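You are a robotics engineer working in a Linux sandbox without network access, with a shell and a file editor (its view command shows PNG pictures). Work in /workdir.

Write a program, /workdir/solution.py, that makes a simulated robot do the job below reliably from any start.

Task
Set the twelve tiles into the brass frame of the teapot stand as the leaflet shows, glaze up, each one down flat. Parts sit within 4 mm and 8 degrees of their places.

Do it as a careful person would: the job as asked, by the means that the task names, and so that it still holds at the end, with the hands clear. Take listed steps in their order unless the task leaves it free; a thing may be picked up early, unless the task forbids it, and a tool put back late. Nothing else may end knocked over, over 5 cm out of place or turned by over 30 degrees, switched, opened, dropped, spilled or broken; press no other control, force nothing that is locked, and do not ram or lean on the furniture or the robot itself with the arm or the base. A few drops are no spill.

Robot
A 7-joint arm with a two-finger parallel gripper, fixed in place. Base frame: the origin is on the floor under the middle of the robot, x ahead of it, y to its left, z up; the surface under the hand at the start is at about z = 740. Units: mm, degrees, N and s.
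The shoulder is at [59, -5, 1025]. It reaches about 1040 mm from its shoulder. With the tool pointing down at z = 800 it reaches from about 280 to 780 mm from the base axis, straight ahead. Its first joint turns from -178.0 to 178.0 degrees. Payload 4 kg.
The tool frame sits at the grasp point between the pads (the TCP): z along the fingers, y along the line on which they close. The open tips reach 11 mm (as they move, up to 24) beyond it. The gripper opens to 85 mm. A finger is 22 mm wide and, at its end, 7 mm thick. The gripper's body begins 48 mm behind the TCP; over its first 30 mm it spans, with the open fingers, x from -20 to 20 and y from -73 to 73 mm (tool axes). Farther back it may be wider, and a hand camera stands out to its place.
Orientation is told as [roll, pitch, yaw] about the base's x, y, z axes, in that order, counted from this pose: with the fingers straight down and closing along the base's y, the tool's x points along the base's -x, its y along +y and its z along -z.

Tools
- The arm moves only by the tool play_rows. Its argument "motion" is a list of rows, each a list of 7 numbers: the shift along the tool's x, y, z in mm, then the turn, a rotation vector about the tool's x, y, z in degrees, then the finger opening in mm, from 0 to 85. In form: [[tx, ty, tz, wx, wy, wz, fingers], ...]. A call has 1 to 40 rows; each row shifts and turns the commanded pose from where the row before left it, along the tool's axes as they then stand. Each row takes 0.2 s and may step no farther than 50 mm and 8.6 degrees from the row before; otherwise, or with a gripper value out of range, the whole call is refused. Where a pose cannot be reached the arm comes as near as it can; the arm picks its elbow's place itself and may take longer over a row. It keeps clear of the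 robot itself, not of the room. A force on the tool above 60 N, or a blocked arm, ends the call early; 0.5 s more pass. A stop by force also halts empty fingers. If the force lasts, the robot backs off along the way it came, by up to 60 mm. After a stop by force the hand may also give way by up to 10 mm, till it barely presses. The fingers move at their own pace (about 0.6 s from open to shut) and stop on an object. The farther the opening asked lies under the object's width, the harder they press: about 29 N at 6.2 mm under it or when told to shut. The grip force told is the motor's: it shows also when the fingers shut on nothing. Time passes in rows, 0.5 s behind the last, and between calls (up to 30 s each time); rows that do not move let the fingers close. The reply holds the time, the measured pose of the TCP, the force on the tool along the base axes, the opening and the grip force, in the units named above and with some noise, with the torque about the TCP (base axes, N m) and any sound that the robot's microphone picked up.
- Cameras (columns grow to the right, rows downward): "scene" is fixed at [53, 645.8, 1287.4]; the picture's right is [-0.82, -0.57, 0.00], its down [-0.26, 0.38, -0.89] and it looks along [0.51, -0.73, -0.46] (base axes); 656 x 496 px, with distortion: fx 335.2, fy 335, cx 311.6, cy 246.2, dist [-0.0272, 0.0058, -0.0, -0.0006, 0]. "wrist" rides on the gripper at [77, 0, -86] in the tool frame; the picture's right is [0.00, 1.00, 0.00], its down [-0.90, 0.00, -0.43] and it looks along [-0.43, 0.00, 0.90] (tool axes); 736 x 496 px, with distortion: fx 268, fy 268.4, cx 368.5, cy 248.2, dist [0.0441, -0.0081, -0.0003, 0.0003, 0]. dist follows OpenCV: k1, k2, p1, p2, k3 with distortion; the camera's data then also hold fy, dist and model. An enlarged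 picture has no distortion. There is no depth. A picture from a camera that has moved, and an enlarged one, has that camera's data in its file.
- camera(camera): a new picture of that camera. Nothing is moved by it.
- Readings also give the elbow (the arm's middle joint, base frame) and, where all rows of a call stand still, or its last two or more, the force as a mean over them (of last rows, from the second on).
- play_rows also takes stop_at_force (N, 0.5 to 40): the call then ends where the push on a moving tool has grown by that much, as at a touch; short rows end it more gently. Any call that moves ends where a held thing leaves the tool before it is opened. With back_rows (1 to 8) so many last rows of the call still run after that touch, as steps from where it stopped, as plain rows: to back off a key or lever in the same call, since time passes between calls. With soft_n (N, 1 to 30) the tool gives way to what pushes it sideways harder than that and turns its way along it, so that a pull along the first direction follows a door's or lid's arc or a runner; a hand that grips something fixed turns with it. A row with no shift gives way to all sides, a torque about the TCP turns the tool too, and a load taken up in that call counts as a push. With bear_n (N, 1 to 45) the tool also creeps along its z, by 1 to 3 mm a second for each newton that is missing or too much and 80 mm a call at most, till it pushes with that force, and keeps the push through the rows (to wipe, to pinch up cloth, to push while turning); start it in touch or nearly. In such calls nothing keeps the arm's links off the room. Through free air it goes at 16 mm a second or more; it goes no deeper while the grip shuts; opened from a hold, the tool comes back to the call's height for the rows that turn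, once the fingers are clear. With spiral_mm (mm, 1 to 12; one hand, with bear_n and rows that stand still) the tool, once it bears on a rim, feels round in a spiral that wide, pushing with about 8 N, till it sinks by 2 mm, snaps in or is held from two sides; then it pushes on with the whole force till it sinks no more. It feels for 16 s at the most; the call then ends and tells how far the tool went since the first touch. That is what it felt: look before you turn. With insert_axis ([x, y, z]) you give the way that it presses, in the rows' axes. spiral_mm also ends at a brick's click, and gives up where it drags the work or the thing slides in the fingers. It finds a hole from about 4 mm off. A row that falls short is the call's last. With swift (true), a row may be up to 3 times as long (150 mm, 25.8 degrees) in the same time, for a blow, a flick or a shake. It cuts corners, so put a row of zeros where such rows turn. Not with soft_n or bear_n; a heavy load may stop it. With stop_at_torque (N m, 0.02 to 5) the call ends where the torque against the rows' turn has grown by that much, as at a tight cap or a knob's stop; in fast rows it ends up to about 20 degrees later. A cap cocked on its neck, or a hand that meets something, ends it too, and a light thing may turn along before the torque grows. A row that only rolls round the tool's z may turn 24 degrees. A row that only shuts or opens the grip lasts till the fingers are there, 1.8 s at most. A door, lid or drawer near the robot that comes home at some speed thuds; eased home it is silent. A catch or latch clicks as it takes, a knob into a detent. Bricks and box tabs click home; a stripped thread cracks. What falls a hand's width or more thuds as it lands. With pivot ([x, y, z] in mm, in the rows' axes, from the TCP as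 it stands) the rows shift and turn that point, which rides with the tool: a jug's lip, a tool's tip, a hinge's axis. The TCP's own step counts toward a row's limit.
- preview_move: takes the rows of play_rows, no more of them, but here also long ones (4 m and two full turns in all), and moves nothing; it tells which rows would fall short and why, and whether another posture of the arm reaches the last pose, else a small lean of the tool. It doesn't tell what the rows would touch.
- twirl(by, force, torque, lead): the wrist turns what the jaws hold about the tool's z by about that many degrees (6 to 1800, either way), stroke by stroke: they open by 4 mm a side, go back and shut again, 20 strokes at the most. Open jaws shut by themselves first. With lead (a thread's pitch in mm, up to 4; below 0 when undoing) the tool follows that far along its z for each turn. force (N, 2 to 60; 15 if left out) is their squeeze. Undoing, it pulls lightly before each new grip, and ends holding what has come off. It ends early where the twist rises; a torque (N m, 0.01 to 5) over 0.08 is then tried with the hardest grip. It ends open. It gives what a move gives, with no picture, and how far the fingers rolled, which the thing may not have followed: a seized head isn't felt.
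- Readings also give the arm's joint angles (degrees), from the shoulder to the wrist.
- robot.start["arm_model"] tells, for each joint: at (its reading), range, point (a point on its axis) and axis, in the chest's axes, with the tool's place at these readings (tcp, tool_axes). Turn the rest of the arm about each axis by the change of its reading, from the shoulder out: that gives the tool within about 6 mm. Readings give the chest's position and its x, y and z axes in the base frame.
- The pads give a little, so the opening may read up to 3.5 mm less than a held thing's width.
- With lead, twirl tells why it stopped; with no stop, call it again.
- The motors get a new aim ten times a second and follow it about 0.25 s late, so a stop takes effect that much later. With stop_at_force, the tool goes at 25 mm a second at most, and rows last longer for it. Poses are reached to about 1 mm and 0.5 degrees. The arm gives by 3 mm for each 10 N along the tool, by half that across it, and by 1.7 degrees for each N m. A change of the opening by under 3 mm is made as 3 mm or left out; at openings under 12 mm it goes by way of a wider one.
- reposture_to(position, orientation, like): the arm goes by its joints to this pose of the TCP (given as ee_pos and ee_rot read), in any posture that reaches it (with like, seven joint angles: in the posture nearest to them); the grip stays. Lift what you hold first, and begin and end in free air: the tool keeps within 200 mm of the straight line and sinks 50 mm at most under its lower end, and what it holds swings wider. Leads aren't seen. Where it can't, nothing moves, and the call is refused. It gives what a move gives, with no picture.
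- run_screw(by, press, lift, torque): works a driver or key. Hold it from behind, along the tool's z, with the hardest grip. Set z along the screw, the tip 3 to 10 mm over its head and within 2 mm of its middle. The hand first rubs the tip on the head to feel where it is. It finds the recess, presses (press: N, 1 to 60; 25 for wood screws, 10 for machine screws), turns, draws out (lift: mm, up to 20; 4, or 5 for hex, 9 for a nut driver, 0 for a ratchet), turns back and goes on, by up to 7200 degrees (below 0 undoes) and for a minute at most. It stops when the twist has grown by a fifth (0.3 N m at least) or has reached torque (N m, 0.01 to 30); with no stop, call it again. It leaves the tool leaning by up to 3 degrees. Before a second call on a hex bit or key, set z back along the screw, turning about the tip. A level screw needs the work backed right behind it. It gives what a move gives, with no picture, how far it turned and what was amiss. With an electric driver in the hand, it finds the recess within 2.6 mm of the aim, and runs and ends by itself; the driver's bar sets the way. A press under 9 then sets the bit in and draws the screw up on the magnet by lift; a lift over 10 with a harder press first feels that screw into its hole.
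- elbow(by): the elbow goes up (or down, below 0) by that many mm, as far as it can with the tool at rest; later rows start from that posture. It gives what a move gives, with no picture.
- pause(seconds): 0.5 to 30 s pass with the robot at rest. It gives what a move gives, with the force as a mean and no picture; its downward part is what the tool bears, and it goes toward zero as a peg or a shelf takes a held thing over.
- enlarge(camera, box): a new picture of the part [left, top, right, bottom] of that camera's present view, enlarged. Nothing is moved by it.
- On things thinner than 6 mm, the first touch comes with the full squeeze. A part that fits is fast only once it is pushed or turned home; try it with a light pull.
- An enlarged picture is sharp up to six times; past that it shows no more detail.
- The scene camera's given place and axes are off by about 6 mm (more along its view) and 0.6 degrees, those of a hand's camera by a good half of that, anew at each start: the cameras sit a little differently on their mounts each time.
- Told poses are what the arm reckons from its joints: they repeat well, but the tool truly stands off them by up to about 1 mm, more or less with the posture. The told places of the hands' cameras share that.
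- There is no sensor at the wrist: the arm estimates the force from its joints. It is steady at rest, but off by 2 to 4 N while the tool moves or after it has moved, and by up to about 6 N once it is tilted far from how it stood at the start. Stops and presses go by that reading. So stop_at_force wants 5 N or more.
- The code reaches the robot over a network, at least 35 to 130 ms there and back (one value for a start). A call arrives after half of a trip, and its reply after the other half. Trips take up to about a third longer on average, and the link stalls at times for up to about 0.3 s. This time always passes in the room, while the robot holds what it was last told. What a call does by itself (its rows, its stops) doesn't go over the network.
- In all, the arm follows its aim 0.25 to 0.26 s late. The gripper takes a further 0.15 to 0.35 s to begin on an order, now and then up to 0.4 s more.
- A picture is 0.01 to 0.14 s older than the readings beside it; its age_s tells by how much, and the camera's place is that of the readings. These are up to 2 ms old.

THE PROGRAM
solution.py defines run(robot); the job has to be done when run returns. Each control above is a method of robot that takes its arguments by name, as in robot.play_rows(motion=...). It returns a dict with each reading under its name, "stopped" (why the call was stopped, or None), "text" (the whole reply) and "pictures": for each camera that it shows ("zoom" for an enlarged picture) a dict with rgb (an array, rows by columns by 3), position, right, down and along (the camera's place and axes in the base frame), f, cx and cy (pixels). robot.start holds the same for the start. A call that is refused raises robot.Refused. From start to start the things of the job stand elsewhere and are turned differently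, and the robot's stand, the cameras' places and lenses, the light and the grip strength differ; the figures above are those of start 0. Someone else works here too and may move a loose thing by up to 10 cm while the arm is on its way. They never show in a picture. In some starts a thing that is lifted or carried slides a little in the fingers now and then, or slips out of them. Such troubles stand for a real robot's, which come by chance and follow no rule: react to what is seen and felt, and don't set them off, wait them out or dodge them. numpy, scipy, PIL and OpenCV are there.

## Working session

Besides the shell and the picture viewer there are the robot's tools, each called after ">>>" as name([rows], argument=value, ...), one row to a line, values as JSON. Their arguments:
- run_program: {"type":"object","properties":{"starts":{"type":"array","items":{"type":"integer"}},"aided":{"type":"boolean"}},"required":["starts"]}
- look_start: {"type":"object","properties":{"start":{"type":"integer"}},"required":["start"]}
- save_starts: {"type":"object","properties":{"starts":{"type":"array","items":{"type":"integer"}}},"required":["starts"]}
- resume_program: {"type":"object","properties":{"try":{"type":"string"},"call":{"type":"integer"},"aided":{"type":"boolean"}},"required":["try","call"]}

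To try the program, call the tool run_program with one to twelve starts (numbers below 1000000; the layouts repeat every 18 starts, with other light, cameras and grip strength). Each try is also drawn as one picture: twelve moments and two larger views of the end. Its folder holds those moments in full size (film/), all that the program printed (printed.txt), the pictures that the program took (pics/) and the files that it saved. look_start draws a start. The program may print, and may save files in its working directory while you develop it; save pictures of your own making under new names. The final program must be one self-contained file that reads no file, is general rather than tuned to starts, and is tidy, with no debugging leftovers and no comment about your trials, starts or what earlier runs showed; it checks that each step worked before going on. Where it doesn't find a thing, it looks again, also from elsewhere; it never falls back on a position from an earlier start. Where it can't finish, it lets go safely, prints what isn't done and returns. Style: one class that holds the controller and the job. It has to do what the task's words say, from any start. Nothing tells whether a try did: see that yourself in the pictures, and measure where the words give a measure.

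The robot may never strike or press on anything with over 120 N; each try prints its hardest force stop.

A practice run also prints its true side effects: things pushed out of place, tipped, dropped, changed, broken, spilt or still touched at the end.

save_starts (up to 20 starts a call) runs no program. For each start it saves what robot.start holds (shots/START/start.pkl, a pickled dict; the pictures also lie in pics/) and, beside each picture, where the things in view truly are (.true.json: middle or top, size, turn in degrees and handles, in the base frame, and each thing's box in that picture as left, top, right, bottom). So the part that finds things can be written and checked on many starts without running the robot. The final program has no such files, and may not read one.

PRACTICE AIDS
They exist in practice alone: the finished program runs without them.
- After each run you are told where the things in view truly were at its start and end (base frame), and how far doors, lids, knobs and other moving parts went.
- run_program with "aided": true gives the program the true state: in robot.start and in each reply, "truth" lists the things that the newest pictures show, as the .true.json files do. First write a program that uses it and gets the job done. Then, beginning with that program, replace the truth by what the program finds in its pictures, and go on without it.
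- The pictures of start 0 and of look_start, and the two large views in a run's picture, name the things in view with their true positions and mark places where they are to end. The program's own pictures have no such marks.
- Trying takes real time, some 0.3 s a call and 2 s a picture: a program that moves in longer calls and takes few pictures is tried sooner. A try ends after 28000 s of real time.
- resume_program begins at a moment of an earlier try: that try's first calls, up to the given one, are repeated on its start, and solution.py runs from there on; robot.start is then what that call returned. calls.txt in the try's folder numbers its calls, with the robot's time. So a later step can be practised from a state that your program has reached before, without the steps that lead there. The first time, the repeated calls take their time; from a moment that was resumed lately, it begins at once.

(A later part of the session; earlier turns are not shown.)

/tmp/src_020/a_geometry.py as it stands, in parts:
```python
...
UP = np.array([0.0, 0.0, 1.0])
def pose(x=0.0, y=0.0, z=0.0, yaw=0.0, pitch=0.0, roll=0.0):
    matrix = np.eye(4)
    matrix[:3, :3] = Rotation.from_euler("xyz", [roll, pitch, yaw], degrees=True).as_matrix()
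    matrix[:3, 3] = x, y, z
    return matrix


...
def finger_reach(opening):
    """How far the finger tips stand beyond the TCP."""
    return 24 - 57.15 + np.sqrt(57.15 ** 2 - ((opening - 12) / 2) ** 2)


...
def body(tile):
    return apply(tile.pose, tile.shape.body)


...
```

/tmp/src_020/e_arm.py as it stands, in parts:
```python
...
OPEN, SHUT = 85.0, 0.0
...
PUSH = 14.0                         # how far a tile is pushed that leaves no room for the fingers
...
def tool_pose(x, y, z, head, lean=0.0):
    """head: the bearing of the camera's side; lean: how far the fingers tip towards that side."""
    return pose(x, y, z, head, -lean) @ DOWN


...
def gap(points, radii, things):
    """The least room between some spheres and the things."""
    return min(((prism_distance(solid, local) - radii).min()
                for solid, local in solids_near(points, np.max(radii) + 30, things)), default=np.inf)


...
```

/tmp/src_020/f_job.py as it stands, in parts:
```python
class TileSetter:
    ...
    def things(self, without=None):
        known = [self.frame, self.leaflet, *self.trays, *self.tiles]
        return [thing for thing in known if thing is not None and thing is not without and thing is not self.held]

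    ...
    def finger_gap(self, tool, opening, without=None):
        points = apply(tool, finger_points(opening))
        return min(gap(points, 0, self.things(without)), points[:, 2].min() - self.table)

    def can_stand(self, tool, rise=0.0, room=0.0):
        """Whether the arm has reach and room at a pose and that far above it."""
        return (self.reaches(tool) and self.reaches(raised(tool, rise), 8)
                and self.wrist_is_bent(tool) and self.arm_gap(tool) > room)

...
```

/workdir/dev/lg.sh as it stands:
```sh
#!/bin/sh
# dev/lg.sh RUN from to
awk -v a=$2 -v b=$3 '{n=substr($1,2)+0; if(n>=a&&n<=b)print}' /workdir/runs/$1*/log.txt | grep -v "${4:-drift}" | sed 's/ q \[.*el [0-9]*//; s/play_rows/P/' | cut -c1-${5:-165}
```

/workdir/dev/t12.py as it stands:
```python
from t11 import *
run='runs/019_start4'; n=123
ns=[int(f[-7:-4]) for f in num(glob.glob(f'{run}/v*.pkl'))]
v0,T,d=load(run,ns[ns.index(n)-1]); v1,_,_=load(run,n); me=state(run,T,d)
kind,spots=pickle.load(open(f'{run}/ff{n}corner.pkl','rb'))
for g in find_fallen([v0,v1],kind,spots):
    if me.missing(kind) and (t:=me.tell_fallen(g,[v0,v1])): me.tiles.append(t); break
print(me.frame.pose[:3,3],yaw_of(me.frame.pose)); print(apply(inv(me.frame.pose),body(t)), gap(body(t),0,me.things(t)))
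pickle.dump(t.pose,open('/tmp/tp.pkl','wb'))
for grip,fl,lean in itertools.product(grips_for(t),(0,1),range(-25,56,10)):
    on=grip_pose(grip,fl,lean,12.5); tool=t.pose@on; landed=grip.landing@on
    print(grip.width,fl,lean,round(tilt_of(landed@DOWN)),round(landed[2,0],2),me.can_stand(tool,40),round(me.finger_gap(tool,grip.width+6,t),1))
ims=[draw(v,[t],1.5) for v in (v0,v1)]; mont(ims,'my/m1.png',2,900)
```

>>> run_program(starts=[5,7,8,10,11,13,14,15], aided=true)

```text
start 5: the program ran to its end; ended at 798 s after 442 calls; force stops 0; side effects: none; picture: runs/024_start5/film.png
truly, at the start (base frame, mm): brass tile frame middle [618.0, 161.0, 752.0], turned 96.0 degrees; black corner tile middle [738.0, -140.0, 751.0], turned -113.0 degrees; teal edge tile middle [663.0, -135.0, 751.0], turned 79.0 degrees; blue star tile middle [584.0, -138.0, 751.0], turned 83.0 degrees; black corner tile middle [730.0, 355.0, 751.0], turned 87.0 degrees; teal edge tile middle [663.0, 355.0, 751.0], turned 78.0 degrees; white star tile middle [584.0, 352.0, 751.0], turned 80.0 degrees; black corner tile middle [727.0, -31.0, 751.0], turned 97.0 degrees; teal edge tile middle [663.0, -35.0, 751.0], turned 98.0 degrees; yellow star tile middle [584.0, -32.0, 751.0], turned 102.0 degrees; black corner tile middle [770.0, 569.0, 747.0], turned -12.0 degrees; teal edge tile middle [663.0, 457.0, 751.0], turned 91.0 degrees; red star tile middle [584.0, 458.0, 751.0], turned 82.0 degrees; tile leaflet middle [389.0, 161.0, 873.0], turned 85.0 degrees; brown tile tray middle [650.0, 405.0, 745.0], turned 90.0 degrees
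truly, at the end (base frame, mm): brass tile frame middle [618.0, 161.0, 752.0], turned 96.0 degrees; black corner tile middle [577.0, 109.0, 756.0], turned 6.0 degrees; teal edge tile middle [613.0, 208.0, 756.0], turned -174.0 degrees; blue star tile middle [653.0, 133.0, 756.0], turned 142.0 degrees; black corner tile middle [672.0, 119.0, 756.0], turned 96.0 degrees; teal edge tile middle [624.0, 114.0, 756.0], turned 6.0 degrees; white star tile middle [645.0, 196.0, 756.0], turned 95.0 degrees; black corner tile middle [661.0, 214.0, 756.0], turned -173.0 degrees; teal edge tile middle [666.0, 167.0, 756.0], turned 96.0 degrees; yellow star tile middle [584.0, 188.0, 756.0], turned 141.0 degrees; black corner tile middle [567.0, 202.0, 756.0], turned -83.0 degrees; teal edge tile middle [571.0, 156.0, 756.0], turned -84.0 degrees; red star tile middle [591.0, 126.0, 756.0], turned 96.0 degrees; tile leaflet middle [389.0, 161.0, 873.0], turned 85.0 degrees; grey tile tray middle [650.0, -85.0, 745.0], turned 90.0 degrees; brown tile tray middle [650.0, 405.0, 745.0], turned 90.0 degrees
Looking again: EXP slip.
Looking again: EXP slip.
Looking again: the tile slipped out of the fingers.
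All twelve tiles are set.
calls 442 robot 798s real 1116s

start 7: the program ran to its end; ended at 812 s after 443 calls; force stops 0; side effects: none; picture: runs/024_start7/film.png
truly, at the start (base frame, mm): brass tile frame middle [670.0, 184.0, 752.0], turned 82.0 degrees; black corner tile middle [730.0, -184.0, 751.0], turned 32.0 degrees; teal edge tile middle [660.0, -143.0, 751.0], turned 78.0 degrees; blue star tile middle [582.0, -144.0, 751.0], turned 82.0 degrees; black corner tile middle [730.0, 355.0, 751.0], turned 87.0 degrees; teal edge tile middle [663.0, 355.0, 751.0], turned 78.0 degrees; white star tile middle [584.0, 352.0, 751.0], turned 80.0 degrees; black corner tile middle [727.0, -40.0, 751.0], turned 96.0 degrees; teal edge tile middle [662.0, -42.0, 751.0], turned 97.0 degrees; yellow star tile middle [584.0, -38.0, 751.0], turned 101.0 degrees; black corner tile middle [795.0, 547.0, 747.0], turned -160.0 degrees; teal edge tile middle [663.0, 457.0, 751.0], turned 91.0 degrees; red star tile middle [584.0, 458.0, 751.0], turned 82.0 degrees; tile leaflet middle [390.0, 97.0, 873.0], turned 91.0 degrees
truly, at the end (base frame, mm): brass tile frame middle [670.0, 184.0, 752.0], turned 82.0 degrees; black corner tile middle [617.0, 145.0, 756.0], turned -8.0 degrees; teal edge tile middle [718.0, 177.0, 756.0], turned 82.0 degrees; blue star tile middle [697.0, 150.0, 756.0], turned 126.0 degrees; black corner tile middle [711.0, 131.0, 756.0], turned 81.0 degrees; teal edge tile middle [663.0, 137.0, 756.0], turned -8.0 degrees; white star tile middle [705.0, 210.0, 756.0], turned 81.0 degrees; black corner tile middle [724.0, 223.0, 756.0], turned 171.0 degrees; teal edge tile middle [678.0, 232.0, 756.0], turned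 171.0 degrees; yellow star tile middle [644.0, 220.0, 756.0], turned 126.0 degrees; black corner tile middle [630.0, 238.0, 756.0], turned -98.0 degrees; teal edge tile middle [623.0, 191.0, 756.0], turned -99.0 degrees; red star tile middle [635.0, 159.0, 756.0], turned 36.0 degrees; brown tile tray middle [650.0, 405.0, 745.0], turned 90.0 degrees; tile leaflet middle [390.0, 97.0, 873.0], turned 91.0 degrees; grey tile tray middle [649.0, -93.0, 745.0], turned 89.0 degrees
Looking again: EXP slip.
Looking again: EXP slip.
Looking again: a move was stopped: stopped in row 4: the held thing left the tool; the commanded pose is now the measured one.
All twelve tiles are set.
calls 443 robot 812s real 1100s

start 8: the program ran to its end; ended at 765 s after 409 calls; force stops 0; side effects: none; picture: runs/024_start8/film.png
truly, at the start (base frame, mm): brass tile frame middle [619.0, -21.0, 752.0], turned -87.0 degrees; black corner tile middle [519.0, 341.0, 751.0], turned -85.0 degrees; teal edge tile middle [594.0, 299.0, 751.0], turned -99.0 degrees; blue star tile middle [673.0, 306.0, 751.0], turned -95.0 degrees; black corner tile middle [520.0, -206.0, 751.0], turned -93.0 degrees; teal edge tile middle [587.0, -205.0, 751.0], turned -102.0 degrees; white star tile middle [666.0, -202.0, 751.0], turned -100.0 degrees; black corner tile middle [534.0, 193.0, 751.0], turned -80.0 degrees; teal edge tile middle [598.0, 199.0, 751.0], turned -79.0 degrees; yellow star tile middle [677.0, 200.0, 751.0], turned -76.0 degrees; black corner tile middle [448.0, -356.0, 747.0], turned 96.0 degrees; teal edge tile middle [587.0, -308.0, 751.0], turned -89.0 degrees; red star tile middle [666.0, -308.0, 751.0], turned -98.0 degrees; grey tile tray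 middle [609.0, 250.0, 745.0], turned -88.0 degrees
truly, at the end (base frame, mm): brass tile frame middle [619.0, -21.0, 752.0], turned -87.0 degrees; black corner tile middle [665.0, 29.0, 756.0], turned -178.0 degrees; teal edge tile middle [616.0, 27.0, 756.0], turned -177.0 degrees; blue star tile middle [586.0, 9.0, 756.0], turned -130.0 degrees; black corner tile middle [570.0, 25.0, 756.0], turned -87.0 degrees; teal edge tile middle [571.0, -23.0, 756.0], turned -87.0 degrees; white star tile middle [588.0, -53.0, 756.0], turned -87.0 degrees; black corner tile middle [573.0, -70.0, 756.0], turned 3.0 degrees; teal edge tile middle [666.0, -19.0, 756.0], turned 93.0 degrees; yellow star tile middle [651.0, -50.0, 756.0], turned -130.0 degrees; black corner tile middle [668.0, -66.0, 756.0], turned 92.0 degrees; teal edge tile middle [621.0, -68.0, 756.0], turned 2.0 degrees; red star tile middle [648.0, 12.0, 756.0], turned -88.0 degrees; brown tile tray middle [600.0, -255.0, 745.0], turned -90.0 degrees; tile leaflet middle [871.0, -4.0, 873.0], turned -86.0 degrees; grey tile tray middle [609.0, 250.0, 745.0], turned -88.0 degrees
Looking again: EXP slip.
Looking again: EXP slip.
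All twelve tiles are set.
calls 409 robot 765s real 1004s

start 10: the program ran to its end; ended at 886 s after 455 calls; force stops 0; side effects: none; picture: runs/024_start10/film.png
truly, at the start (base frame, mm): brass tile frame middle [624.0, 163.0, 752.0], turned 111.0 degrees; black corner tile middle [728.0, -245.0, 747.0], turned 127.0 degrees; teal edge tile middle [663.0, -135.0, 751.0], turned 79.0 degrees; blue star tile middle [584.0, -138.0, 751.0], turned 83.0 degrees; black corner tile middle [723.0, 356.0, 751.0], turned 88.0 degrees; teal edge tile middle [657.0, 354.0, 751.0], turned 79.0 degrees; white star tile middle [578.0, 349.0, 751.0], turned 82.0 degrees; black corner tile middle [727.0, -31.0, 751.0], turned 97.0 degrees; teal edge tile middle [663.0, -35.0, 751.0], turned 98.0 degrees; yellow star tile middle [584.0, -32.0, 751.0], turned 102.0 degrees; black corner tile middle [810.0, 539.0, 747.0], turned 173.0 degrees; teal edge tile middle [654.0, 457.0, 751.0], turned 92.0 degrees; red star tile middle [576.0, 455.0, 751.0], turned 83.0 degrees; tile leaflet middle [385.0, 181.0, 873.0], turned 91.0 degrees; grey tile tray middle [650.0, -85.0, 745.0], turned 90.0 degrees; brown tile tray middle [643.0, 404.0, 745.0], turned 91.0 degrees
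truly, at the end (base frame, mm): brass tile frame middle [624.0, 163.0, 752.0], turned 111.0 degrees; black corner tile middle [651.0, 224.0, 756.0], turned -159.0 degrees; teal edge tile middle [642.0, 119.0, 756.0], turned 21.0 degrees; blue star tile middle [664.0, 146.0, 756.0], turned 111.0 degrees; black corner tile middle [596.0, 101.0, 756.0], turned 22.0 degrees; teal edge tile middle [607.0, 208.0, 756.0], turned -159.0 degrees; white star tile middle [643.0, 203.0, 756.0], turned 65.0 degrees; black corner tile middle [686.0, 136.0, 756.0], turned 111.0 degrees; teal edge tile middle [668.0, 180.0, 756.0], turned 110.0 degrees; yellow star tile middle [584.0, 182.0, 756.0], turned 110.0 degrees; black corner tile middle [563.0, 191.0, 756.0], turned -67.0 degrees; teal edge tile middle [580.0, 146.0, 756.0], turned -68.0 degrees; red star tile middle [607.0, 123.0, 756.0], turned 21.0 degrees; tile leaflet middle [385.0, 181.0, 873.0], turned 91.0 degrees; grey tile tray middle [650.0, -85.0, 745.0], turned 90.0 degrees; brown tile tray middle [643.0, 404.0, 745.0], turned 91.0 degrees
Looking again: EXP slip.
Looking again: EXP slip.
Looking again: the black corner had to be pushed free.
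All twelve tiles are set.
calls 455 robot 886s real 1150s

start 11: the program ran to its end; ended at 892 s after 462 calls; force stops 0; side effects: none; picture: runs/024_start11/film.png
truly, at the start (base frame, mm): brass tile frame middle [626.0, 52.0, 752.0], turned 163.0 degrees; black corner tile middle [853.0, -293.0, 747.0], turned 86.0 degrees; teal edge tile middle [657.0, -242.0, 751.0], turned 82.0 degrees; blue star tile middle [578.0, -249.0, 751.0], turned 86.0 degrees; black corner tile middle [738.0, 255.0, 751.0], turned 93.0 degrees; teal edge tile middle [672.0, 248.0, 751.0], turned 84.0 degrees; white star tile middle [594.0, 236.0, 751.0], turned 86.0 degrees; black corner tile middle [715.0, -135.0, 751.0], turned 100.0 degrees; teal edge tile middle [651.0, -141.0, 751.0], turned 101.0 degrees; yellow star tile middle [572.0, -143.0, 751.0], turned 105.0 degrees; black corner tile middle [764.0, 439.0, 747.0], turned -172.0 degrees; teal edge tile middle [661.0, 350.0, 751.0], turned 97.0 degrees; red star tile middle [583.0, 342.0, 751.0], turned 88.0 degrees; tile leaflet middle [372.0, 40.0, 873.0], turned 90.0 degrees; barrel pump handle middle [223.0, 778.0, 1001.0], turned to -0.0 degrees (shut 0.0, open 40.0); brown tile tray middle [654.0, 296.0, 745.0], turned 96.0 degrees
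truly, at the end (base frame, mm): brass tile frame middle [626.0, 52.0, 752.0], turned 163.0 degrees; black corner tile middle [594.0, 112.0, 756.0], turned -107.0 degrees; teal edge tile middle [639.0, 98.0, 756.0], turned 162.0 degrees; blue star tile middle [647.0, 12.0, 756.0], turned 28.0 degrees; black corner tile middle [657.0, -7.0, 756.0], turned 73.0 degrees; teal edge tile middle [612.0, 7.0, 756.0], turned -17.0 degrees; white star tile middle [663.0, 74.0, 756.0], turned 73.0 degrees; black corner tile middle [686.0, 85.0, 756.0], turned 163.0 degrees; teal edge tile middle [671.0, 38.0, 756.0], turned 73.0 degrees; yellow star tile middle [606.0, 92.0, 756.0], turned 118.0 degrees; black corner tile middle [568.0, 21.0, 756.0], turned -17.0 degrees; teal edge tile middle [580.0, 67.0, 756.0], turned -107.0 degrees; red star tile middle [587.0, 31.0, 756.0], turned 73.0 degrees; tile leaflet middle [372.0, 40.0, 873.0], turned 90.0 degrees; grey tile tray middle [641.0, -193.0, 745.0], turned 93.0 degrees; brown tile tray middle [654.0, 296.0, 745.0], turned 96.0 degrees
truly, parts that move: barrel pump handle turns from 0 (shut) to 40 (open) degrees: -0 at the start, -0 to -0 on the way, -0 at the end
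Looking again: EXP slip.
Looking again: EXP slip.
All twelve tiles are set.
calls 462 robot 892s real 1131s

start 13: the program ran to its end; ended at 907 s after 494 calls; force stops 0; side effects: none; picture: runs/024_start13/film.png
truly, at the start (base frame, mm): brass tile frame middle [689.0, 174.0, 752.0], turned 91.0 degrees; black corner tile middle [752.0, -119.0, 751.0], turned -146.0 degrees; teal edge tile middle [663.0, -135.0, 751.0], turned 79.0 degrees; blue star tile middle [584.0, -138.0, 751.0], turned 83.0 degrees; black corner tile middle [728.0, 352.0, 751.0], turned 91.0 degrees; teal edge tile middle [662.0, 347.0, 751.0], turned 82.0 degrees; white star tile middle [583.0, 339.0, 751.0], turned 84.0 degrees; black corner tile middle [727.0, -31.0, 751.0], turned 97.0 degrees; teal edge tile middle [663.0, -35.0, 751.0], turned 98.0 degrees; yellow star tile middle [584.0, -32.0, 751.0], turned 102.0 degrees; black corner tile middle [744.0, 498.0, 751.0], turned -178.0 degrees; teal edge tile middle [655.0, 450.0, 751.0], turned 95.0 degrees; red star tile middle [576.0, 445.0, 751.0], turned 86.0 degrees; grey tile tray middle [650.0, -85.0, 745.0], turned 90.0 degrees; tile leaflet middle [375.0, 142.0, 873.0], turned 88.0 degrees
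truly, at the end (base frame, mm): brass tile frame middle [620.0, 182.0, 752.0], turned 93.0 degrees; black corner tile middle [576.0, 133.0, 756.0], turned 3.0 degrees; teal edge tile middle [573.0, 179.0, 756.0], turned -87.0 degrees; blue star tile middle [652.0, 153.0, 756.0], turned 138.0 degrees; black corner tile middle [669.0, 138.0, 756.0], turned 92.0 degrees; teal edge tile middle [618.0, 229.0, 756.0], turned -177.0 degrees; white star tile middle [650.0, 215.0, 756.0], turned 93.0 degrees; black corner tile middle [666.0, 232.0, 756.0], turned -177.0 degrees; teal edge tile middle [668.0, 184.0, 756.0], turned 93.0 degrees; yellow star tile middle [589.0, 212.0, 756.0], turned 138.0 degrees; black corner tile middle [571.0, 226.0, 756.0], turned -87.0 degrees; teal edge tile middle [623.0, 134.0, 756.0], turned 3.0 degrees; red star tile middle [592.0, 149.0, 756.0], turned 47.0 degrees; tile leaflet middle [375.0, 142.0, 873.0], turned 88.0 degrees; brown tile tray middle [646.0, 396.0, 745.0], turned 94.0 degrees; grey tile tray middle [650.0, -85.0, 745.0], turned 90.0 degrees
truly, parts that move: barrel pump handle turns from 0 (shut) to 40 (open) degrees: -0 at the start, -0 to -0 on the way, -0 at the end
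Looking again: the frame is not where it was.
Looking again: EXP slip.
Looking again: EXP slip.
Looking again: a move was stopped: stopped in row 4: the held thing left the tool; the commanded pose is now the measured one.
All twelve tiles are set.
calls 494 robot 907s real 1173s

start 14: the program ran to its end; ended at 1213 s after 785 calls; force stops 0; side effects: none; picture: runs/024_start14/film.png
truly, at the start (base frame, mm): brass tile frame middle [623.0, 104.0, 752.0], turned 75.0 degrees; black corner tile middle [831.0, -154.0, 747.0], turned -144.0 degrees; teal edge tile middle [650.0, -205.0, 751.0], turned 74.0 degrees; blue star tile middle [571.0, -201.0, 751.0], turned 77.0 degrees; black corner tile middle [730.0, 305.0, 751.0], turned 87.0 degrees; teal edge tile middle [663.0, 305.0, 751.0], turned 78.0 degrees; white star tile middle [584.0, 302.0, 751.0], turned 80.0 degrees; black corner tile middle [723.0, -108.0, 751.0], turned 92.0 degrees; teal edge tile middle [659.0, -105.0, 751.0], turned 93.0 degrees; yellow star tile middle [581.0, -96.0, 751.0], turned 96.0 degrees; black corner tile middle [803.0, 374.0, 747.0], turned -3.0 degrees; teal edge tile middle [663.0, 407.0, 751.0], turned 91.0 degrees; red star tile middle [584.0, 408.0, 751.0], turned 82.0 degrees; grey tile tray middle [642.0, -154.0, 745.0], turned 85.0 degrees
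truly, at the end (base frame, mm): brass tile frame middle [623.0, 104.0, 752.0], turned 75.0 degrees; black corner tile middle [567.0, 71.0, 756.0], turned -15.0 degrees; teal edge tile middle [650.0, -205.0, 751.0], turned 74.0 degrees; blue star tile middle [571.0, -201.0, 751.0], turned 77.0 degrees; black corner tile middle [658.0, 45.0, 756.0], turned 75.0 degrees; teal edge tile middle [663.0, 305.0, 751.0], turned 78.0 degrees; white star tile middle [591.0, 309.0, 751.0], turned 90.0 degrees; black corner tile middle [682.0, 138.0, 756.0], turned 165.0 degrees; teal edge tile middle [659.0, -105.0, 751.0], turned 93.0 degrees; yellow star tile middle [581.0, -96.0, 751.0], turned 96.0 degrees; black corner tile middle [589.0, 239.0, 747.0], turned 135.0 degrees; teal edge tile middle [663.0, 408.0, 751.0], turned 91.0 degrees; red star tile middle [584.0, 408.0, 751.0], turned 82.0 degrees; brown tile tray middle [650.0, 355.0, 745.0], turned 90.0 degrees; tile leaflet middle [378.0, 72.0, 873.0], turned 88.0 degrees; white candle tray middle [615.0, 425.0, 452.0], turned 90.0 degrees
Looking again: EXP slip.
Looking again: EXP slip.
Looking again: a move was stopped: stopped in row 4: the held thing left the tool; the commanded pose is now the measured one.
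Not set: black corner, teal edge, teal edge, teal edge, teal edge, red star, yellow star, white star, blue star.
calls 785 robot 1213s real 1490s

start 15: the program ran to its end; ended at 598 s after 352 calls; force stops 0; side effects: none; picture: runs/024_start15/film.png
truly, at the start (base frame, mm): brass tile frame middle [615.0, 102.0, 752.0], turned -23.0 degrees; black corner tile middle [750.0, -183.0, 751.0], turned -153.0 degrees; teal edge tile middle [663.0, -207.0, 751.0], turned 79.0 degrees; blue star tile middle [584.0, -210.0, 751.0], turned 82.0 degrees; black corner tile middle [740.0, 302.0, 751.0], turned 79.0 degrees; teal edge tile middle [674.0, 310.0, 751.0], turned 70.0 degrees; white star tile middle [595.0, 318.0, 751.0], turned 73.0 degrees; black corner tile middle [727.0, -104.0, 751.0], turned 97.0 degrees; teal edge tile middle [663.0, -107.0, 751.0], turned 98.0 degrees; yellow star tile middle [584.0, -104.0, 751.0], turned 101.0 degrees; black corner tile middle [766.0, 365.0, 751.0], turned -167.0 degrees; teal edge tile middle [687.0, 412.0, 751.0], turned 83.0 degrees; red star tile middle [610.0, 423.0, 751.0], turned 74.0 degrees; tile leaflet middle [374.0, 84.0, 873.0], turned 87.0 degrees; grey tile tray middle [650.0, -157.0, 745.0], turned 90.0 degrees
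truly, at the end (base frame, mm): brass tile frame middle [615.0, 102.0, 752.0], turned -23.0 degrees; black corner tile middle [590.0, 164.0, 756.0], turned -113.0 degrees; teal edge tile middle [634.0, 145.0, 756.0], turned 157.0 degrees; blue star tile middle [633.0, 61.0, 756.0], turned 112.0 degrees; black corner tile middle [553.0, 77.0, 756.0], turned -23.0 degrees; teal edge tile middle [596.0, 58.0, 756.0], turned -23.0 degrees; white star tile middle [655.0, 118.0, 756.0], turned 21.0 degrees; black corner tile middle [677.0, 126.0, 756.0], turned 157.0 degrees; teal edge tile middle [659.0, 83.0, 756.0], turned 67.0 degrees; yellow star tile middle [600.0, 142.0, 756.0], turned 111.0 degrees; black corner tile middle [640.0, 40.0, 756.0], turned 67.0 degrees; teal edge tile middle [572.0, 120.0, 756.0], turned -113.0 degrees; red star tile middle [573.0, 86.0, 756.0], turned 21.0 degrees; tile leaflet middle [374.0, 84.0, 873.0], turned 87.0 degrees; grey tile tray middle [650.0, -157.0, 745.0], turned 90.0 degrees; brown tile tray middle [668.0, 361.0, 745.0], turned 82.0 degrees
Looking again: EXP slip.
Looking again: EXP slip.
All twelve tiles are set.
calls 352 robot 598s real 793s
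```

```bash
cd /workdir; for s in 5 7 13 14; do echo "=== $s"; grep -h "TOLD\|TOOK\|TROUBLE\|PARKED\|PUSHPLAN\|NUDGED\|EXP" runs/024_start$s/log.txt | cut -c1-150 | head -34; done
```

```text
=== 5
[43 91s] TOOK black (727.03 -32.21 759.02 y97.4 t0.0) grip 40.4 cost -21 lean 0 hold [-0.15 0.5 16.98]
[69 128s] TOOK black (737.75 -140.44 759.02 y-112.8 t0.0) grip 40.4 cost -19 lean 0 hold [ 0.21 0.04 16.58]
[69 128s] EXP bias corner [0.7 0.7]
[100 171s] TOOK black (729.60 354.80 759.01 y87.1 t0.0) grip 7.68 cost 13 lean 10 hold [ 6.83 -10.77 18.35]
[124 204s] TOOK black (769.50 567.42 755.02 y-12.4 t0.0) grip 40.4 cost 12 lean 40 hold [-2.22 -0.06 16.39]
[134 218s] PARKED (619.86 402.50 759.01 y-90.2 t0.0)
[139 226s] TOOK black (620.61 403.12 759.02 y-90.2 t0.0) grip 40.4 cost -18 lean 0 hold [-0.05 0.11 16.59]
[139 226s] EXP bias corner [0.7 0.7]
[167 261s] TOOK teal (662.26 -35.40 759.03 y98.4 t0.0) grip 16.76 cost -32 lean 0 hold [ 6.03 0.19 12.95]
[169 264s] EXP slip teal 0 8 (657.70 63.70 799.90 y7.3 t179.6)
[169 264s] TROUBLE in work EXP slip
[181 284s] TOLD teal (639.01 -11.98 759.04 y100.1 t0.0) 0.89
[198 340s] TOOK teal (639.19 -11.64 759.04 y100.0 t0.0) grip 16.76 cost -32 lean 0 hold [ 5.67 -0.01 13.36]
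[198 340s] EXP bias edge [1. 0.4]
[219 369s] TOOK teal (662.74 -136.17 759.01 y78.8 t0.0) grip 16.76 cost -33 lean 0 hold [ 6.11 -0.12 13.5 ]
[221 374s] EXP slip teal 12 14 (614.30 201.20 800.10 y96.4 t179.8)
[221 374s] TROUBLE in work EXP slip
[233 395s] TOLD teal (622.03 216.74 764.05 y-178.3 t90.0) 0.87
[250 452s] TOOK teal (621.66 216.72 764.06 y-178.3 t90.0) grip 15.0 cost -32 lean 90 hold [-0. -7.83 27.04]
[261 470s] TOLD teal (622.98 402.92 759.00 y170.6 t0.0) 0.93
[261 470s] TOLD teal (662.95 353.85 759.02 y77.7 t0.0) 0.93
[261 470s] TOLD teal (662.77 456.57 759.01 y91.0 t0.0) 0.89
[271 513s] PARKED (620.05 402.47 759.02 y169.9 t0.0)
[276 521s] TOOK teal (623.09 403.10 759.00 y170.5 t0.0) grip 16.76 cost -30 lean 0 hold [ 6.11 -0.41 13.6 ]
[296 549s] TOOK teal (662.82 354.38 759.02 y77.8 t0.0) grip 16.76 cost -30 lean 0 hold [ 6.17 -0.09 12.87]
[316 578s] TOOK teal (662.45 456.50 759.02 y91.0 t0.0) grip 16.76 cost -20 lean 10 hold [ 6.84 -0.14 16.82]
[336 612s] TOOK teal (663.60 167.04 764.08 y96.6 t0.0) grip 16.76 cost -32 lean 0 hold [ 6.06 0. 13.01]
[347 625s] NUDGED
[352 634s] TOOK yellow (583.59 -33.03 759.02 y11.7 t0.0) grip 55.0 cost -24 lean 0 hold [-0.02 -0.58 13.58]
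[369 657s] TOOK blue (583.52 -139.05 759.02 y37.5 t0.0) grip 55.0 cost -23 lean 0 hold [-0.44 0.65 13.38]
[387 683s] TOOK white (583.94 350.94 759.02 y35.3 t0.0) grip 55.0 cost -23 lean 0 hold [ 0.1 0.07 14.48]
[404 707s] TOOK red (583.93 457.05 759.01 y36.9 t0.0) grip 55.0 cost -23 lean 0 hold [ 0.12 0.22 12.99]
[405 709s] TROUBLE in insert the tile slipped out of the fingers
[418 732s] TOLD red (581.63 451.62 759.02 y79.0 t0.0) 0.93
=== 7
[42 91s] TOOK black (727.38 -40.20 759.12 y96.3 t0.0) grip 40.4 cost -21 lean 0 hold [-0. 0.54 16.77]
[42 91s] EXP bias corner [0.7 0.7]
[71 129s] TOOK black (731.51 -185.02 759.12 y32.1 t0.0) grip 40.4 cost -17 lean 0 hold [-0.28 0.05 16.68]
[89 153s] TOOK black (730.97 355.42 759.10 y87.1 t0.0) grip 7.68 cost 13 lean 10 hold [ 7.2 -10.47 18.74]
[89 153s] EXP bias corner [0.7 0.7]
[112 184s] TOOK black (795.75 545.88 755.12 y-159.9 t0.0) grip 7.68 cost 58 lean 45 hold [ 1.77 10.19 20.86]
[122 203s] PARKED (725.46 -33.81 759.12 y108.8 t0.0)
[127 210s] TOOK black (726.39 -33.91 759.12 y108.9 t0.0) grip 40.4 cost -21 lean 0 hold [ 0.34 -0.1 16.78]
[145 238s] TOOK teal (663.17 -42.80 759.12 y97.3 t0.0) grip 16.76 cost -32 lean 0 hold [ 5.62 -0.03 13.18]
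[147 240s] EXP slip teal 0 9 (681.90 55.40 800.50 y1.1 t179.5)
[147 240s] TROUBLE in work EXP slip
[157 259s] TOLD teal (647.26 -25.22 759.13 y96.1 t0.0) 0.88
[174 314s] TOOK teal (647.55 -25.23 759.13 y96.1 t0.0) grip 16.76 cost -32 lean 0 hold [ 5.35 -0.4 13.66]
[176 318s] EXP slip teal 4 8 (712.20 176.90 799.70 y-8.5 t179.8)
[176 318s] TROUBLE in work EXP slip
[224 449s] TOLD teal (692.79 80.40 757.61 y96.1 t36.7) 0.81
[231 486s] TOOK black (712.03 133.93 763.65 y77.6 t0.0) grip 40.4 cost -18 lean 0 hold [-0.06 0.38 16.45]
[231 486s] EXP bias corner [0.7 0.7]
[252 513s] TOOK teal (661.15 -143.52 759.12 y77.7 t0.0) grip 16.76 cost -33 lean 0 hold [ 6.13 -0.3 12.98]
[272 542s] TOOK teal (691.59 80.77 757.61 y96.1 t36.7) grip 7.68 cost 7 lean 0 hold [21.1 10.37 18.83]
[293 571s] TOOK teal (664.32 354.44 759.12 y77.7 t0.0) grip 16.76 cost -30 lean 0 hold [ 5.55 -0.25 13.86]
[315 603s] TOOK teal (663.94 456.71 759.13 y90.9 t0.0) grip 16.76 cost -20 lean 10 hold [ 6.72 0.28 16.55]
[338 641s] TOOK yellow (584.61 -38.80 759.12 y10.5 t0.0) grip 55.0 cost -23 lean 0 hold [-0.5 0.54 13.38]
[355 664s] TOOK blue (582.61 -144.43 759.12 y36.4 t0.0) grip 55.0 cost -23 lean 0 hold [ 0.14 -0.16 13.48]
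[373 688s] TOOK white (585.44 350.84 759.13 y35.2 t0.0) grip 55.0 cost -23 lean 0 hold [ 0.19 -0.3 13.87]
[374 690s] TROUBLE in insert a move was stopped: stopped in row 4: the held thing left the tool; the commanded pose is now the measured one
[392 722s] TOLD white (591.58 350.24 761.02 y-128.7 t0.1) 0.93
[409 767s] TOOK white (592.18 351.18 761.01 y-128.8 t0.1) grip 55.0 cost -21 lean 0 hold [-0.43 -0.63 14.69]
[427 791s] TOOK red (586.01 456.85 759.11 y37.0 t0.0) grip 55.0 cost -23 lean 0 hold [ 0.04 0.2 13.79]
=== 13
[23 42s] TROUBLE in calibrate the frame is not where it was
[71 139s] TOOK black (726.77 -29.75 759.82 y97.5 t0.0) grip 40.4 cost -21 lean 0 hold [-0.04 0.65 15.78]
[94 169s] TOOK black (751.57 -117.11 759.82 y-145.9 t0.0) grip 40.4 cost -17 lean 0 hold [-0.51 0.44 17.28]
[94 169s] EXP bias corner [0.7 0.7]
[113 195s] TOOK black (727.29 353.48 759.80 y91.0 t0.0) grip 7.68 cost 13 lean 10 hold [ 6.54 -10.32 18.62]
[115 199s] EXP slip black 4 9 (666.20 151.40 804.50 y3.1 t170.1)
[115 199s] TROUBLE in work EXP slip
[125 216s] TOLD black (707.53 192.95 755.82 y171.7 t0.0) 0.87
[144 281s] TOOK black (707.71 192.73 755.82 y171.7 t0.0) grip 7.68 cost 11 lean 0 hold [ 6.37 -10.23 18.19]
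[169 315s] TOOK black (742.55 498.97 759.83 y-177.9 t0.0) grip 40.4 cost 8 lean 30 hold [-4.83 0.04 18.09]
[179 329s] PARKED (613.91 394.10 759.82 y93.7 t0.0)
[186 342s] TOOK black (615.41 394.98 759.82 y94.2 t0.0) grip 40.4 cost -16 lean 0 hold [ 0.58 0.42 16.88]
[186 342s] EXP bias corner [0.7 0.7]
[211 380s] TOOK teal (662.41 -33.07 759.81 y98.5 t0.0) grip 16.76 cost -32 lean 0 hold [ 5.7 0.57 13.28]
[232 408s] TOOK teal (662.64 -133.77 759.81 y78.9 t0.0) grip 16.76 cost -33 lean 0 hold [ 6.05 -0.39 14.2 ]
[234 411s] EXP slip teal 5 14 (631.60 97.50 801.20 y56.0 t179.9)
[234 411s] TROUBLE in work EXP slip
[278 505s] TOLD teal (657.60 59.76 761.25 y111.2 t93.4) 0.74
[285 545s] TOOK teal (661.09 348.57 759.81 y81.7 t0.0) grip 16.76 cost -30 lean 0 hold [ 6.3 0.4 13.4]
[285 545s] EXP bias edge [1. 0.4]
[307 576s] TOOK teal (653.45 450.81 759.82 y94.9 t0.0) grip 16.76 cost -21 lean 10 hold [ 7.77 0.74 16.67]
[331 611s] TOOK teal (657.66 59.79 761.25 y111.1 t93.4) grip 15.0 cost -28 lean 90 hold [-0.14 -7.57 27.23]
[344 631s] TOLD teal (661.26 -37.50 759.78 y89.9 t0.0) 0.83
[354 673s] PARKED (663.40 -37.73 759.82 y90.1 t0.0)
[359 681s] TOOK teal (661.52 -37.96 759.78 y89.8 t0.0) grip 16.76 cost -33 lean 0 hold [ 5.97 0.04 13.1 ]
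[378 715s] TOOK teal (616.54 230.51 764.49 y-177.1 t0.0) grip 16.76 cost -28 lean 0 hold [ 5.94 -0.44 13.41]
[388 726s] NUDGED
[393 737s] TOOK yellow (583.67 -30.43 759.82 y11.8 t0.0) grip 55.0 cost -24 lean 0 hold [-0.21 0.22 14.38]
[410 760s] TOOK blue (583.63 -136.47 759.82 y37.6 t0.0) grip 55.0 cost -23 lean 0 hold [ 0.13 -0.18 14.09]
[428 783s] TOOK white (582.71 339.97 759.81 y39.2 t0.0) grip 55.0 cost -23 lean 0 hold [-0.16 -0.17 13.99]
[449 810s] TOOK red (575.54 445.67 759.80 y41.0 t0.0) grip 55.0 cost -23 lean 0 hold [ 0.19 0.42 13.59]
[450 811s] TROUBLE in insert a move was stopped: stopped in row 4: the held thing left the tool; the commanded pose is now the measured one
[481 891s] TOOK red (576.83 444.52 759.81 y40.3 t0.0) grip 55.0 cost -23 lean 0 hold [ 0.24 -0.57 14.39]
=== 14
[48 100s] TOOK black (723.48 -108.12 759.02 y92.1 t0.0) grip 40.4 cost -21 lean 0 hold [ 0. -0.05 16.48]
[68 127s] TOOK black (729.20 305.21 759.03 y87.1 t0.0) grip 40.4 cost 2 lean 20 hold [-3.38 0.32 17.14]
[93 162s] TOOK black (830.27 -154.23 755.02 y-143.7 t0.0) grip 7.68 cost 21 lean 20 hold [ 8.24 10.14 18.2 ]
[95 168s] EXP slip black 12 14 (575.80 150.40 800.60 y75.0 t159.8)
[95 168s] TROUBLE in work EXP slip
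[107 191s] TOLD black (592.71 146.29 763.98 y-82.8 t0.0) 0.94
[125 257s] TOOK black (592.74 146.59 763.91 y-82.9 t0.0) grip 40.4 cost -19 lean 0 hold [-0.34 0.07 17.1 ]
[125 257s] EXP bias corner [0.7 0.7]
[150 292s] TOOK black (801.86 373.08 755.02 y-3.1 t0.0) grip 40.4 cost -3 lean 25 hold [-2.72 0.13 15.03]
[158 304s] PARKED (634.28 353.26 759.02 y-90.1 t0.0)
[163 312s] TOOK black (634.82 353.82 759.03 y-90.0 t0.0) grip 40.4 cost -18 lean 0 hold [-0.14 -0.29 16.47]
[165 315s] EXP slip black 5 8 (589.50 160.70 803.40 y-60.1 t179.8)
[165 315s] TROUBLE in work EXP slip
[177 336s] TOLD black (588.97 238.13 739.78 y134.8 t179.7) 0.88
[194 394s] TOOK white (583.99 300.90 759.03 y35.3 t0.0) grip 55.0 cost -23 lean 0 hold [-0.55 -0.35 13.87]
[202 406s] PARKED (589.52 308.62 759.02 y89.8 t0.0)
[207 414s] TOOK white (589.55 308.23 759.02 y89.7 t0.0) grip 55.0 cost -23 lean 0 hold [ 0.08 0.23 13.78]
[215 423s] PARKED (589.52 308.62 759.02 y89.8 t0.0)
[220 431s] TOOK white (589.81 308.82 759.03 y89.9 t0.0) grip 55.0 cost -23 lean 0 hold [-0.02 0.11 13.78]
[228 441s] PARKED (589.52 308.62 759.02 y89.8 t0.0)
[233 448s] TOOK white (590.12 309.38 759.02 y89.9 t0.0) grip 55.0 cost -23 lean 0 hold [ 0.06 0.16 13.58]
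[241 458s] PARKED (589.52 308.62 759.02 y89.8 t0.0)
[246 466s] TOOK white (590.60 308.92 759.02 y89.7 t0.0) grip 55.0 cost -23 lean 0 hold [ 0.14 0.27 13.58]
[254 475s] PARKED (589.52 308.62 759.02 y89.8 t0.0)
[259 482s] TOOK white (590.07 308.76 759.02 y90.1 t0.0) grip 55.0 cost -23 lean 0 hold [-0.15 -0.17 13.58]
[267 491s] PARKED (589.52 308.62 759.02 y89.8 t0.0)
[272 498s] TOOK white (590.09 308.85 759.03 y90.1 t0.0) grip 55.0 cost -23 lean 0 hold [ 0.28 -0.43 13.37]
[280 508s] PARKED (589.52 308.62 759.02 y89.8 t0.0)
[285 515s] TOOK white (590.55 308.92 759.02 y89.6 t0.0) grip 55.0 cost -23 lean 0 hold [-0.72 0.06 13.38]
[293 525s] PARKED (589.52 308.62 759.02 y89.8 t0.0)
[298 532s] TOOK white (590.44 308.93 759.03 y89.6 t0.0) grip 55.0 cost -23 lean 0 hold [-0.27 0.21 14.07]
[306 541s] PARKED (589.52 308.62 759.02 y89.8 t0.0)
[311 549s] TOOK white (590.35 308.68 759.02 y89.8 t0.0) grip 55.0 cost -23 lean 0 hold [ 0.41 -0.19 13.87]
[319 559s] PARKED (589.52 308.62 759.02 y89.8 t0.0)
```

```bash
cd /workdir; export OMP_NUM_THREADS=1 OPENBLAS_NUM_THREADS=1; dev/lg.sh 024_start5 386 388;  dev/lg.sh 024_start5 403 405; dev/lg.sh 024_start7 372 374; dev/lg.sh 024_start13 448 450; grep -h -B4 "left the tool" runs/024_start14/log.txt | grep play_rows | cut -c1-120; echo; grep -h "CHECK\|NUDGED" runs/024_start{5,13}/log.txt | grep -B2 -A0 NUDGED | cut -c1-220; python3 dev/t11.py 024_start14:177
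```

```text
[386 678s] P 7 F [583.9, 350.6, 772.8] [-0.3, -0.1, -167.0] w 67.3 f [-0.3, 1.0, 2.7]   1.1
[387 680s] P 3  [583.8, 351.0, 773.5] [0.1, 0.1, -167.1] w 55.1 f [0.8, 0.6, 2.9]   2.4
[387 683s] TOOK white (583.94 350.94 759.02 y35.3 t0.0) grip 55.0 cost -23 lean 0 hold [ 0.1 0.07 14.48]
[388 683s] P 4  [583.4, 351.2, 800.8] [0.1, 0.1, -167.1] w 55.1 f [-0.7, 0.4, -1.3]   1.7
[403 703s] P 7 F [583.7, 457.1, 771.8] [0.4, 0.0, -120.6] w 67.3 f [0.0, 0.5, 1.2]   1.2
[404 705s] P 3  [583.6, 457.1, 772.0] [0.4, 0.0, -120.6] w 55.4 f [-0.1, 0.3, 1.3]   1.6
[404 707s] TOOK red (583.93 457.05 759.01 y36.9 t0.0) grip 55.0 cost -23 lean 0 hold [ 0.12 0.22 12.99]
[405 707s] P 4  [583.4, 457.2, 800.7] [0.2, 0.1, -120.5] w 0.0 f [0.1, -0.4, 0.3] stopped in row 4: the held thing left the tool; the commanded pose is now the measu
[405 709s] TROUBLE in insert the tile slipped out of the fingers
[372 684s] P 7 F [585.4, 350.3, 772.9] [0.0, 0.1, -167.2] w 67.2 f [-0.5, -0.5, 0.8]   1.2
[373 686s] P 3  [585.3, 350.5, 773.0] [0.0, 0.1, -167.2] w 55.6 f [-0.3, -0.2, 1.2]   2.0
[373 688s] TOOK white (585.44 350.84 759.13 y35.2 t0.0) grip 55.0 cost -23 lean 0 hold [ 0.19 -0.3 13.87]
[374 688s] P 4  [585.3, 350.3, 800.8] [0.0, 0.1, -167.3] w 44.3 f [-1.2, -2.1, -0.7] stopped in row 4: the held thing left the tool; the commanded pose is now the me
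[374 690s] TROUBLE in insert a move was stopped: stopped in row 4: the held thing left the tool; the commanded pose is now the measured one
[448 806s] P 7 F [575.5, 445.9, 773.5] [-0.3, 0.1, -161.5] w 67.2 f [0.0, 0.8, 2.4]   1.0
[449 808s] P 3  [575.3, 446.0, 773.4] [-0.1, -0.3, -161.5] w 55.1 f [-1.2, -0.3, 1.6]   1.4
[449 810s] TOOK red (575.54 445.67 759.80 y41.0 t0.0) grip 55.0 cost -23 lean 0 hold [ 0.19 0.42 13.59]
[450 810s] P 4  [575.4, 446.3, 802.2] [-0.2, -0.2, -161.5] w 23.2 f [-1.1, -0.3, 2.5] stopped in row 4: the held thing left the tool; the commanded pose is now the m
[450 811s] TROUBLE in insert a move was stopped: stopped in row 4: the held thing left the tool; the commanded pose is now the measured one
[362 612s] play_rows 7 F [589.1, 308.0, 772.5] [0.1, -0.1, -157.9] w 67.3 f [0.7, -2.3, 3.2] q [ 19 59 -24 66 24 59 -23]
[363 614s] play_rows 3  [589.2, 308.2, 773.1] [0.1, -0.1, -157.9] w 55.1 f [0.7, -2.5, 3.2] q [ 19 59 -24 66 24 59 -23] 
[364 615s] play_rows 4  [588.7, 308.3, 801.4] [0.0, 0.1, -157.9] w 38.0 f [0.7, -1.3, -0.4] q [ 19 57 -24 66 23 62 -22] 

[331 603s] CHECK 8 c+0.4-0.1/0.97 c+1.3-1.0/0.98 c-0.5-0.9/0.97 c-1.0-0.2/0.89 e+1.6+1.4/0.96 e+0.1-0.5/0.96 e-0.6+0.4/0.95 e+0.1+0.2/0.93 J 0.9 1.1 0.5 1.0
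[347 625s] CHECK 8 c+0.4-0.1/0.97 c+1.3-1.0/0.98 c-0.5-0.9/0.97 c-1.2-0.4/0.91 e+0.5-0.8/0.96 e+0.1-0.5/0.96 e-0.6+0.4/0.95 e+0.1+0.2/0.93 J 0.9 1.0 1.4 1.9
[347 625s] NUDGED
--
[373 705s] CHECK 8 c+1.2-0.2/0.94 c+1.1-0.2/0.97 c+0.9+1.4/0.97 e+0.1-0.4/0.96 c-0.9-0.6/0.97 e+0.5+1.0/0.96 e-0.9-0.6/0.96 e-0.2+0.4/0.96 J 0.9 0.9 1.7 0.7
[388 726s] CHECK 8 c+1.2-0.2/0.95 c+1.1-0.2/0.96 c+0.9+1.4/0.98 e+0.1-0.4/0.96 c-1.1-0.3/0.95 e+0.7+0.2/0.96 e-0.9-0.6/0.96 e-0.3+0.4/0.96 J 0.9 1.1 1.7 0.7
[388 726s] NUDGED
024_start14:177 black corner [589. 233. 747.] t180 0.88 set=None grips=0 push=None 0s
```

```bash
cd /workdir; export OMP_NUM_THREADS=1 OPENBLAS_NUM_THREADS=1; sed -e "s/run='runs\/019_start4'; n=123/run='runs\/024_start14'; n=177/" dev/t12.py > dev/t12b.py; cat >> dev/t12b.py <<'EOF'
points=body(t); upper = points[points[:, 2] > points[:, 2].max() - 8]
for heading in range(0,360,15):
  o=[]
  for head in (90,-90):
    way = pose(yaw=heading)[:3, 0]; rear = upper[np.argmin(upper @ way)]
    start = tool_pose(*rear - 10 * way + (finger_reach(SHUT) - 4) * UP, heading + head); end = pose(*(PUSH + 3) * way) @ start
    rooms = [gap(points + share * PUSH * way + 2 * UP, 0, me.things(t)) for share in (0.5, 1)]
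    o.append(f"{min(rooms):.1f} {me.can_stand(start,40)} {me.finger_gap(start,SHUT):.1f} {me.finger_gap(end,SHUT,t):.1f}")
  print(heading,' | '.join(o))
EOF
python3 dev/t12b.py | awk 'NR>13' | head -90
```

```text
7.68 0 -25 50 0.77 True -2.8
7.68 0 -15 60 0.87 True -2.0
7.68 0 -5 70 0.94 True -1.7
7.68 0 5 80 0.98 True -1.5
7.68 0 15 90 1.0 True -1.4
7.68 0 25 100 0.98 True -1.8
7.68 0 35 110 0.94 True -2.2
7.68 0 45 120 0.87 False -1.8
7.68 0 55 130 0.77 False -1.7
7.68 1 -25 100 -0.98 True -1.8
7.68 1 -15 90 -1.0 True -1.4
7.68 1 -5 80 -0.98 True -1.5
7.68 1 5 70 -0.94 True -1.7
7.68 1 15 60 -0.87 True -2.0
7.68 1 25 50 -0.77 True -2.8
7.68 1 35 40 -0.64 True -2.4
7.68 1 45 30 -0.5 True -2.2
7.68 1 55 20 -0.34 True -1.8
7.68 0 -25 25 -0.42 True -2.8
7.68 0 -15 15 -0.26 True -2.0
7.68 0 -5 5 -0.09 True -1.7
7.68 0 5 5 0.09 True -1.5
7.68 0 15 15 0.26 True -1.4
7.68 0 25 25 0.42 True -1.8
7.68 0 35 35 0.57 True -2.2
7.68 0 45 45 0.71 False -1.8
7.68 0 55 55 0.82 False -1.7
7.68 1 -25 25 -0.42 True -1.8
7.68 1 -15 15 -0.26 True -1.4
7.68 1 -5 5 -0.09 True -1.5
7.68 1 5 5 0.09 True -1.7
7.68 1 15 15 0.26 True -2.0
7.68 1 25 25 0.42 True -2.8
7.68 1 35 35 0.57 True -2.4
7.68 1 45 45 0.71 True -2.2
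7.68 1 55 55 0.82 True -1.8
7.68 0 -25 50 0.77 False -2.8
7.68 0 -15 60 0.87 True -2.0
7.68 0 -5 70 0.94 True -1.8
7.68 0 5 80 0.98 True -1.4
7.68 0 15 90 1.0 True -1.4
7.68 0 25 100 0.98 True -1.8
7.68 0 35 110 0.94 False -2.2
7.68 0 45 120 0.87 False -1.8
7.68 0 55 130 0.77 False -1.8
7.68 1 -25 100 -0.98 True -1.8
7.68 1 -15 90 -1.0 True -1.4
7.68 1 -5 80 -0.98 True -1.4
7.68 1 5 70 -0.94 True -1.8
7.68 1 15 60 -0.87 True -2.0
7.68 1 25 50 -0.77 False -2.8
7.68 1 35 40 -0.64 False -2.4
7.68 1 45 30 -0.5 False -2.2
7.68 1 55 20 -0.34 False -1.8
7.68 0 -25 25 -0.42 False -2.8
7.68 0 -15 15 -0.26 True -2.0
7.68 0 -5 5 -0.09 True -1.8
7.68 0 5 5 0.09 True -1.4
7.68 0 15 15 0.26 True -1.4
7.68 0 25 25 0.42 True -1.8
7.68 0 35 35 0.57 False -2.2
7.68 0 45 45 0.71 False -1.8
7.68 0 55 55 0.82 False -1.8
7.68 1 -25 25 -0.42 True -1.8
7.68 1 -15 15 -0.26 True -1.4
7.68 1 -5 5 -0.09 True -1.4
7.68 1 5 5 0.09 True -1.8
7.68 1 15 15 0.26 True -2.0
7.68 1 25 25 0.42 False -2.8
7.68 1 35 35 0.57 False -2.4
7.68 1 45 45 0.71 False -2.2
7.68 1 55 55 0.82 False -1.8
0 0.4 True -0.1 -0.1 | 0.4 True -0.1 -0.1
15 -1.9 True -0.1 -0.1 | -1.9 True -0.1 -0.1
30 -1.9 True -0.1 -0.1 | -1.9 True -0.1 -0.1
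45 -1.9 True 3.0 3.1 | -1.9 True 3.0 3.1
60 -1.9 True 3.0 3.1 | -1.9 True 3.0 3.1
75 -1.9 True 3.0 4.4 | -1.9 True 3.0 4.4
90 -1.9 True 3.1 6.7 | -1.9 True 3.1 6.7
105 -1.9 True 3.1 4.4 | -1.9 True 3.1 4.4
120 -1.9 True 3.1 3.1 | -1.9 True 3.1 3.1
135 -1.9 True -0.3 -0.3 | -1.9 True -0.3 -0.3
150 -1.9 True -0.3 -0.3 | -1.9 True -0.3 -0.3
165 -1.9 True -0.3 -0.3 | -1.9 True -0.3 -0.3
180 0.5 True -0.3 -0.3 | 0.5 True -0.3 -0.3
195 2.3 True -0.3 -0.3 | 2.3 True -0.3 -0.3
210 4.0 True -0.3 -0.3 | 4.0 True -0.3 -0.3
225 5.5 True -0.3 -0.3 | 5.5 True -0.3 -0.3
240 6.6 True -0.3 -0.3 | 6.6 True -0.3 -0.3
255 7.3 True -0.3 -0.3 | 7.3 True -0.3 -0.3
```

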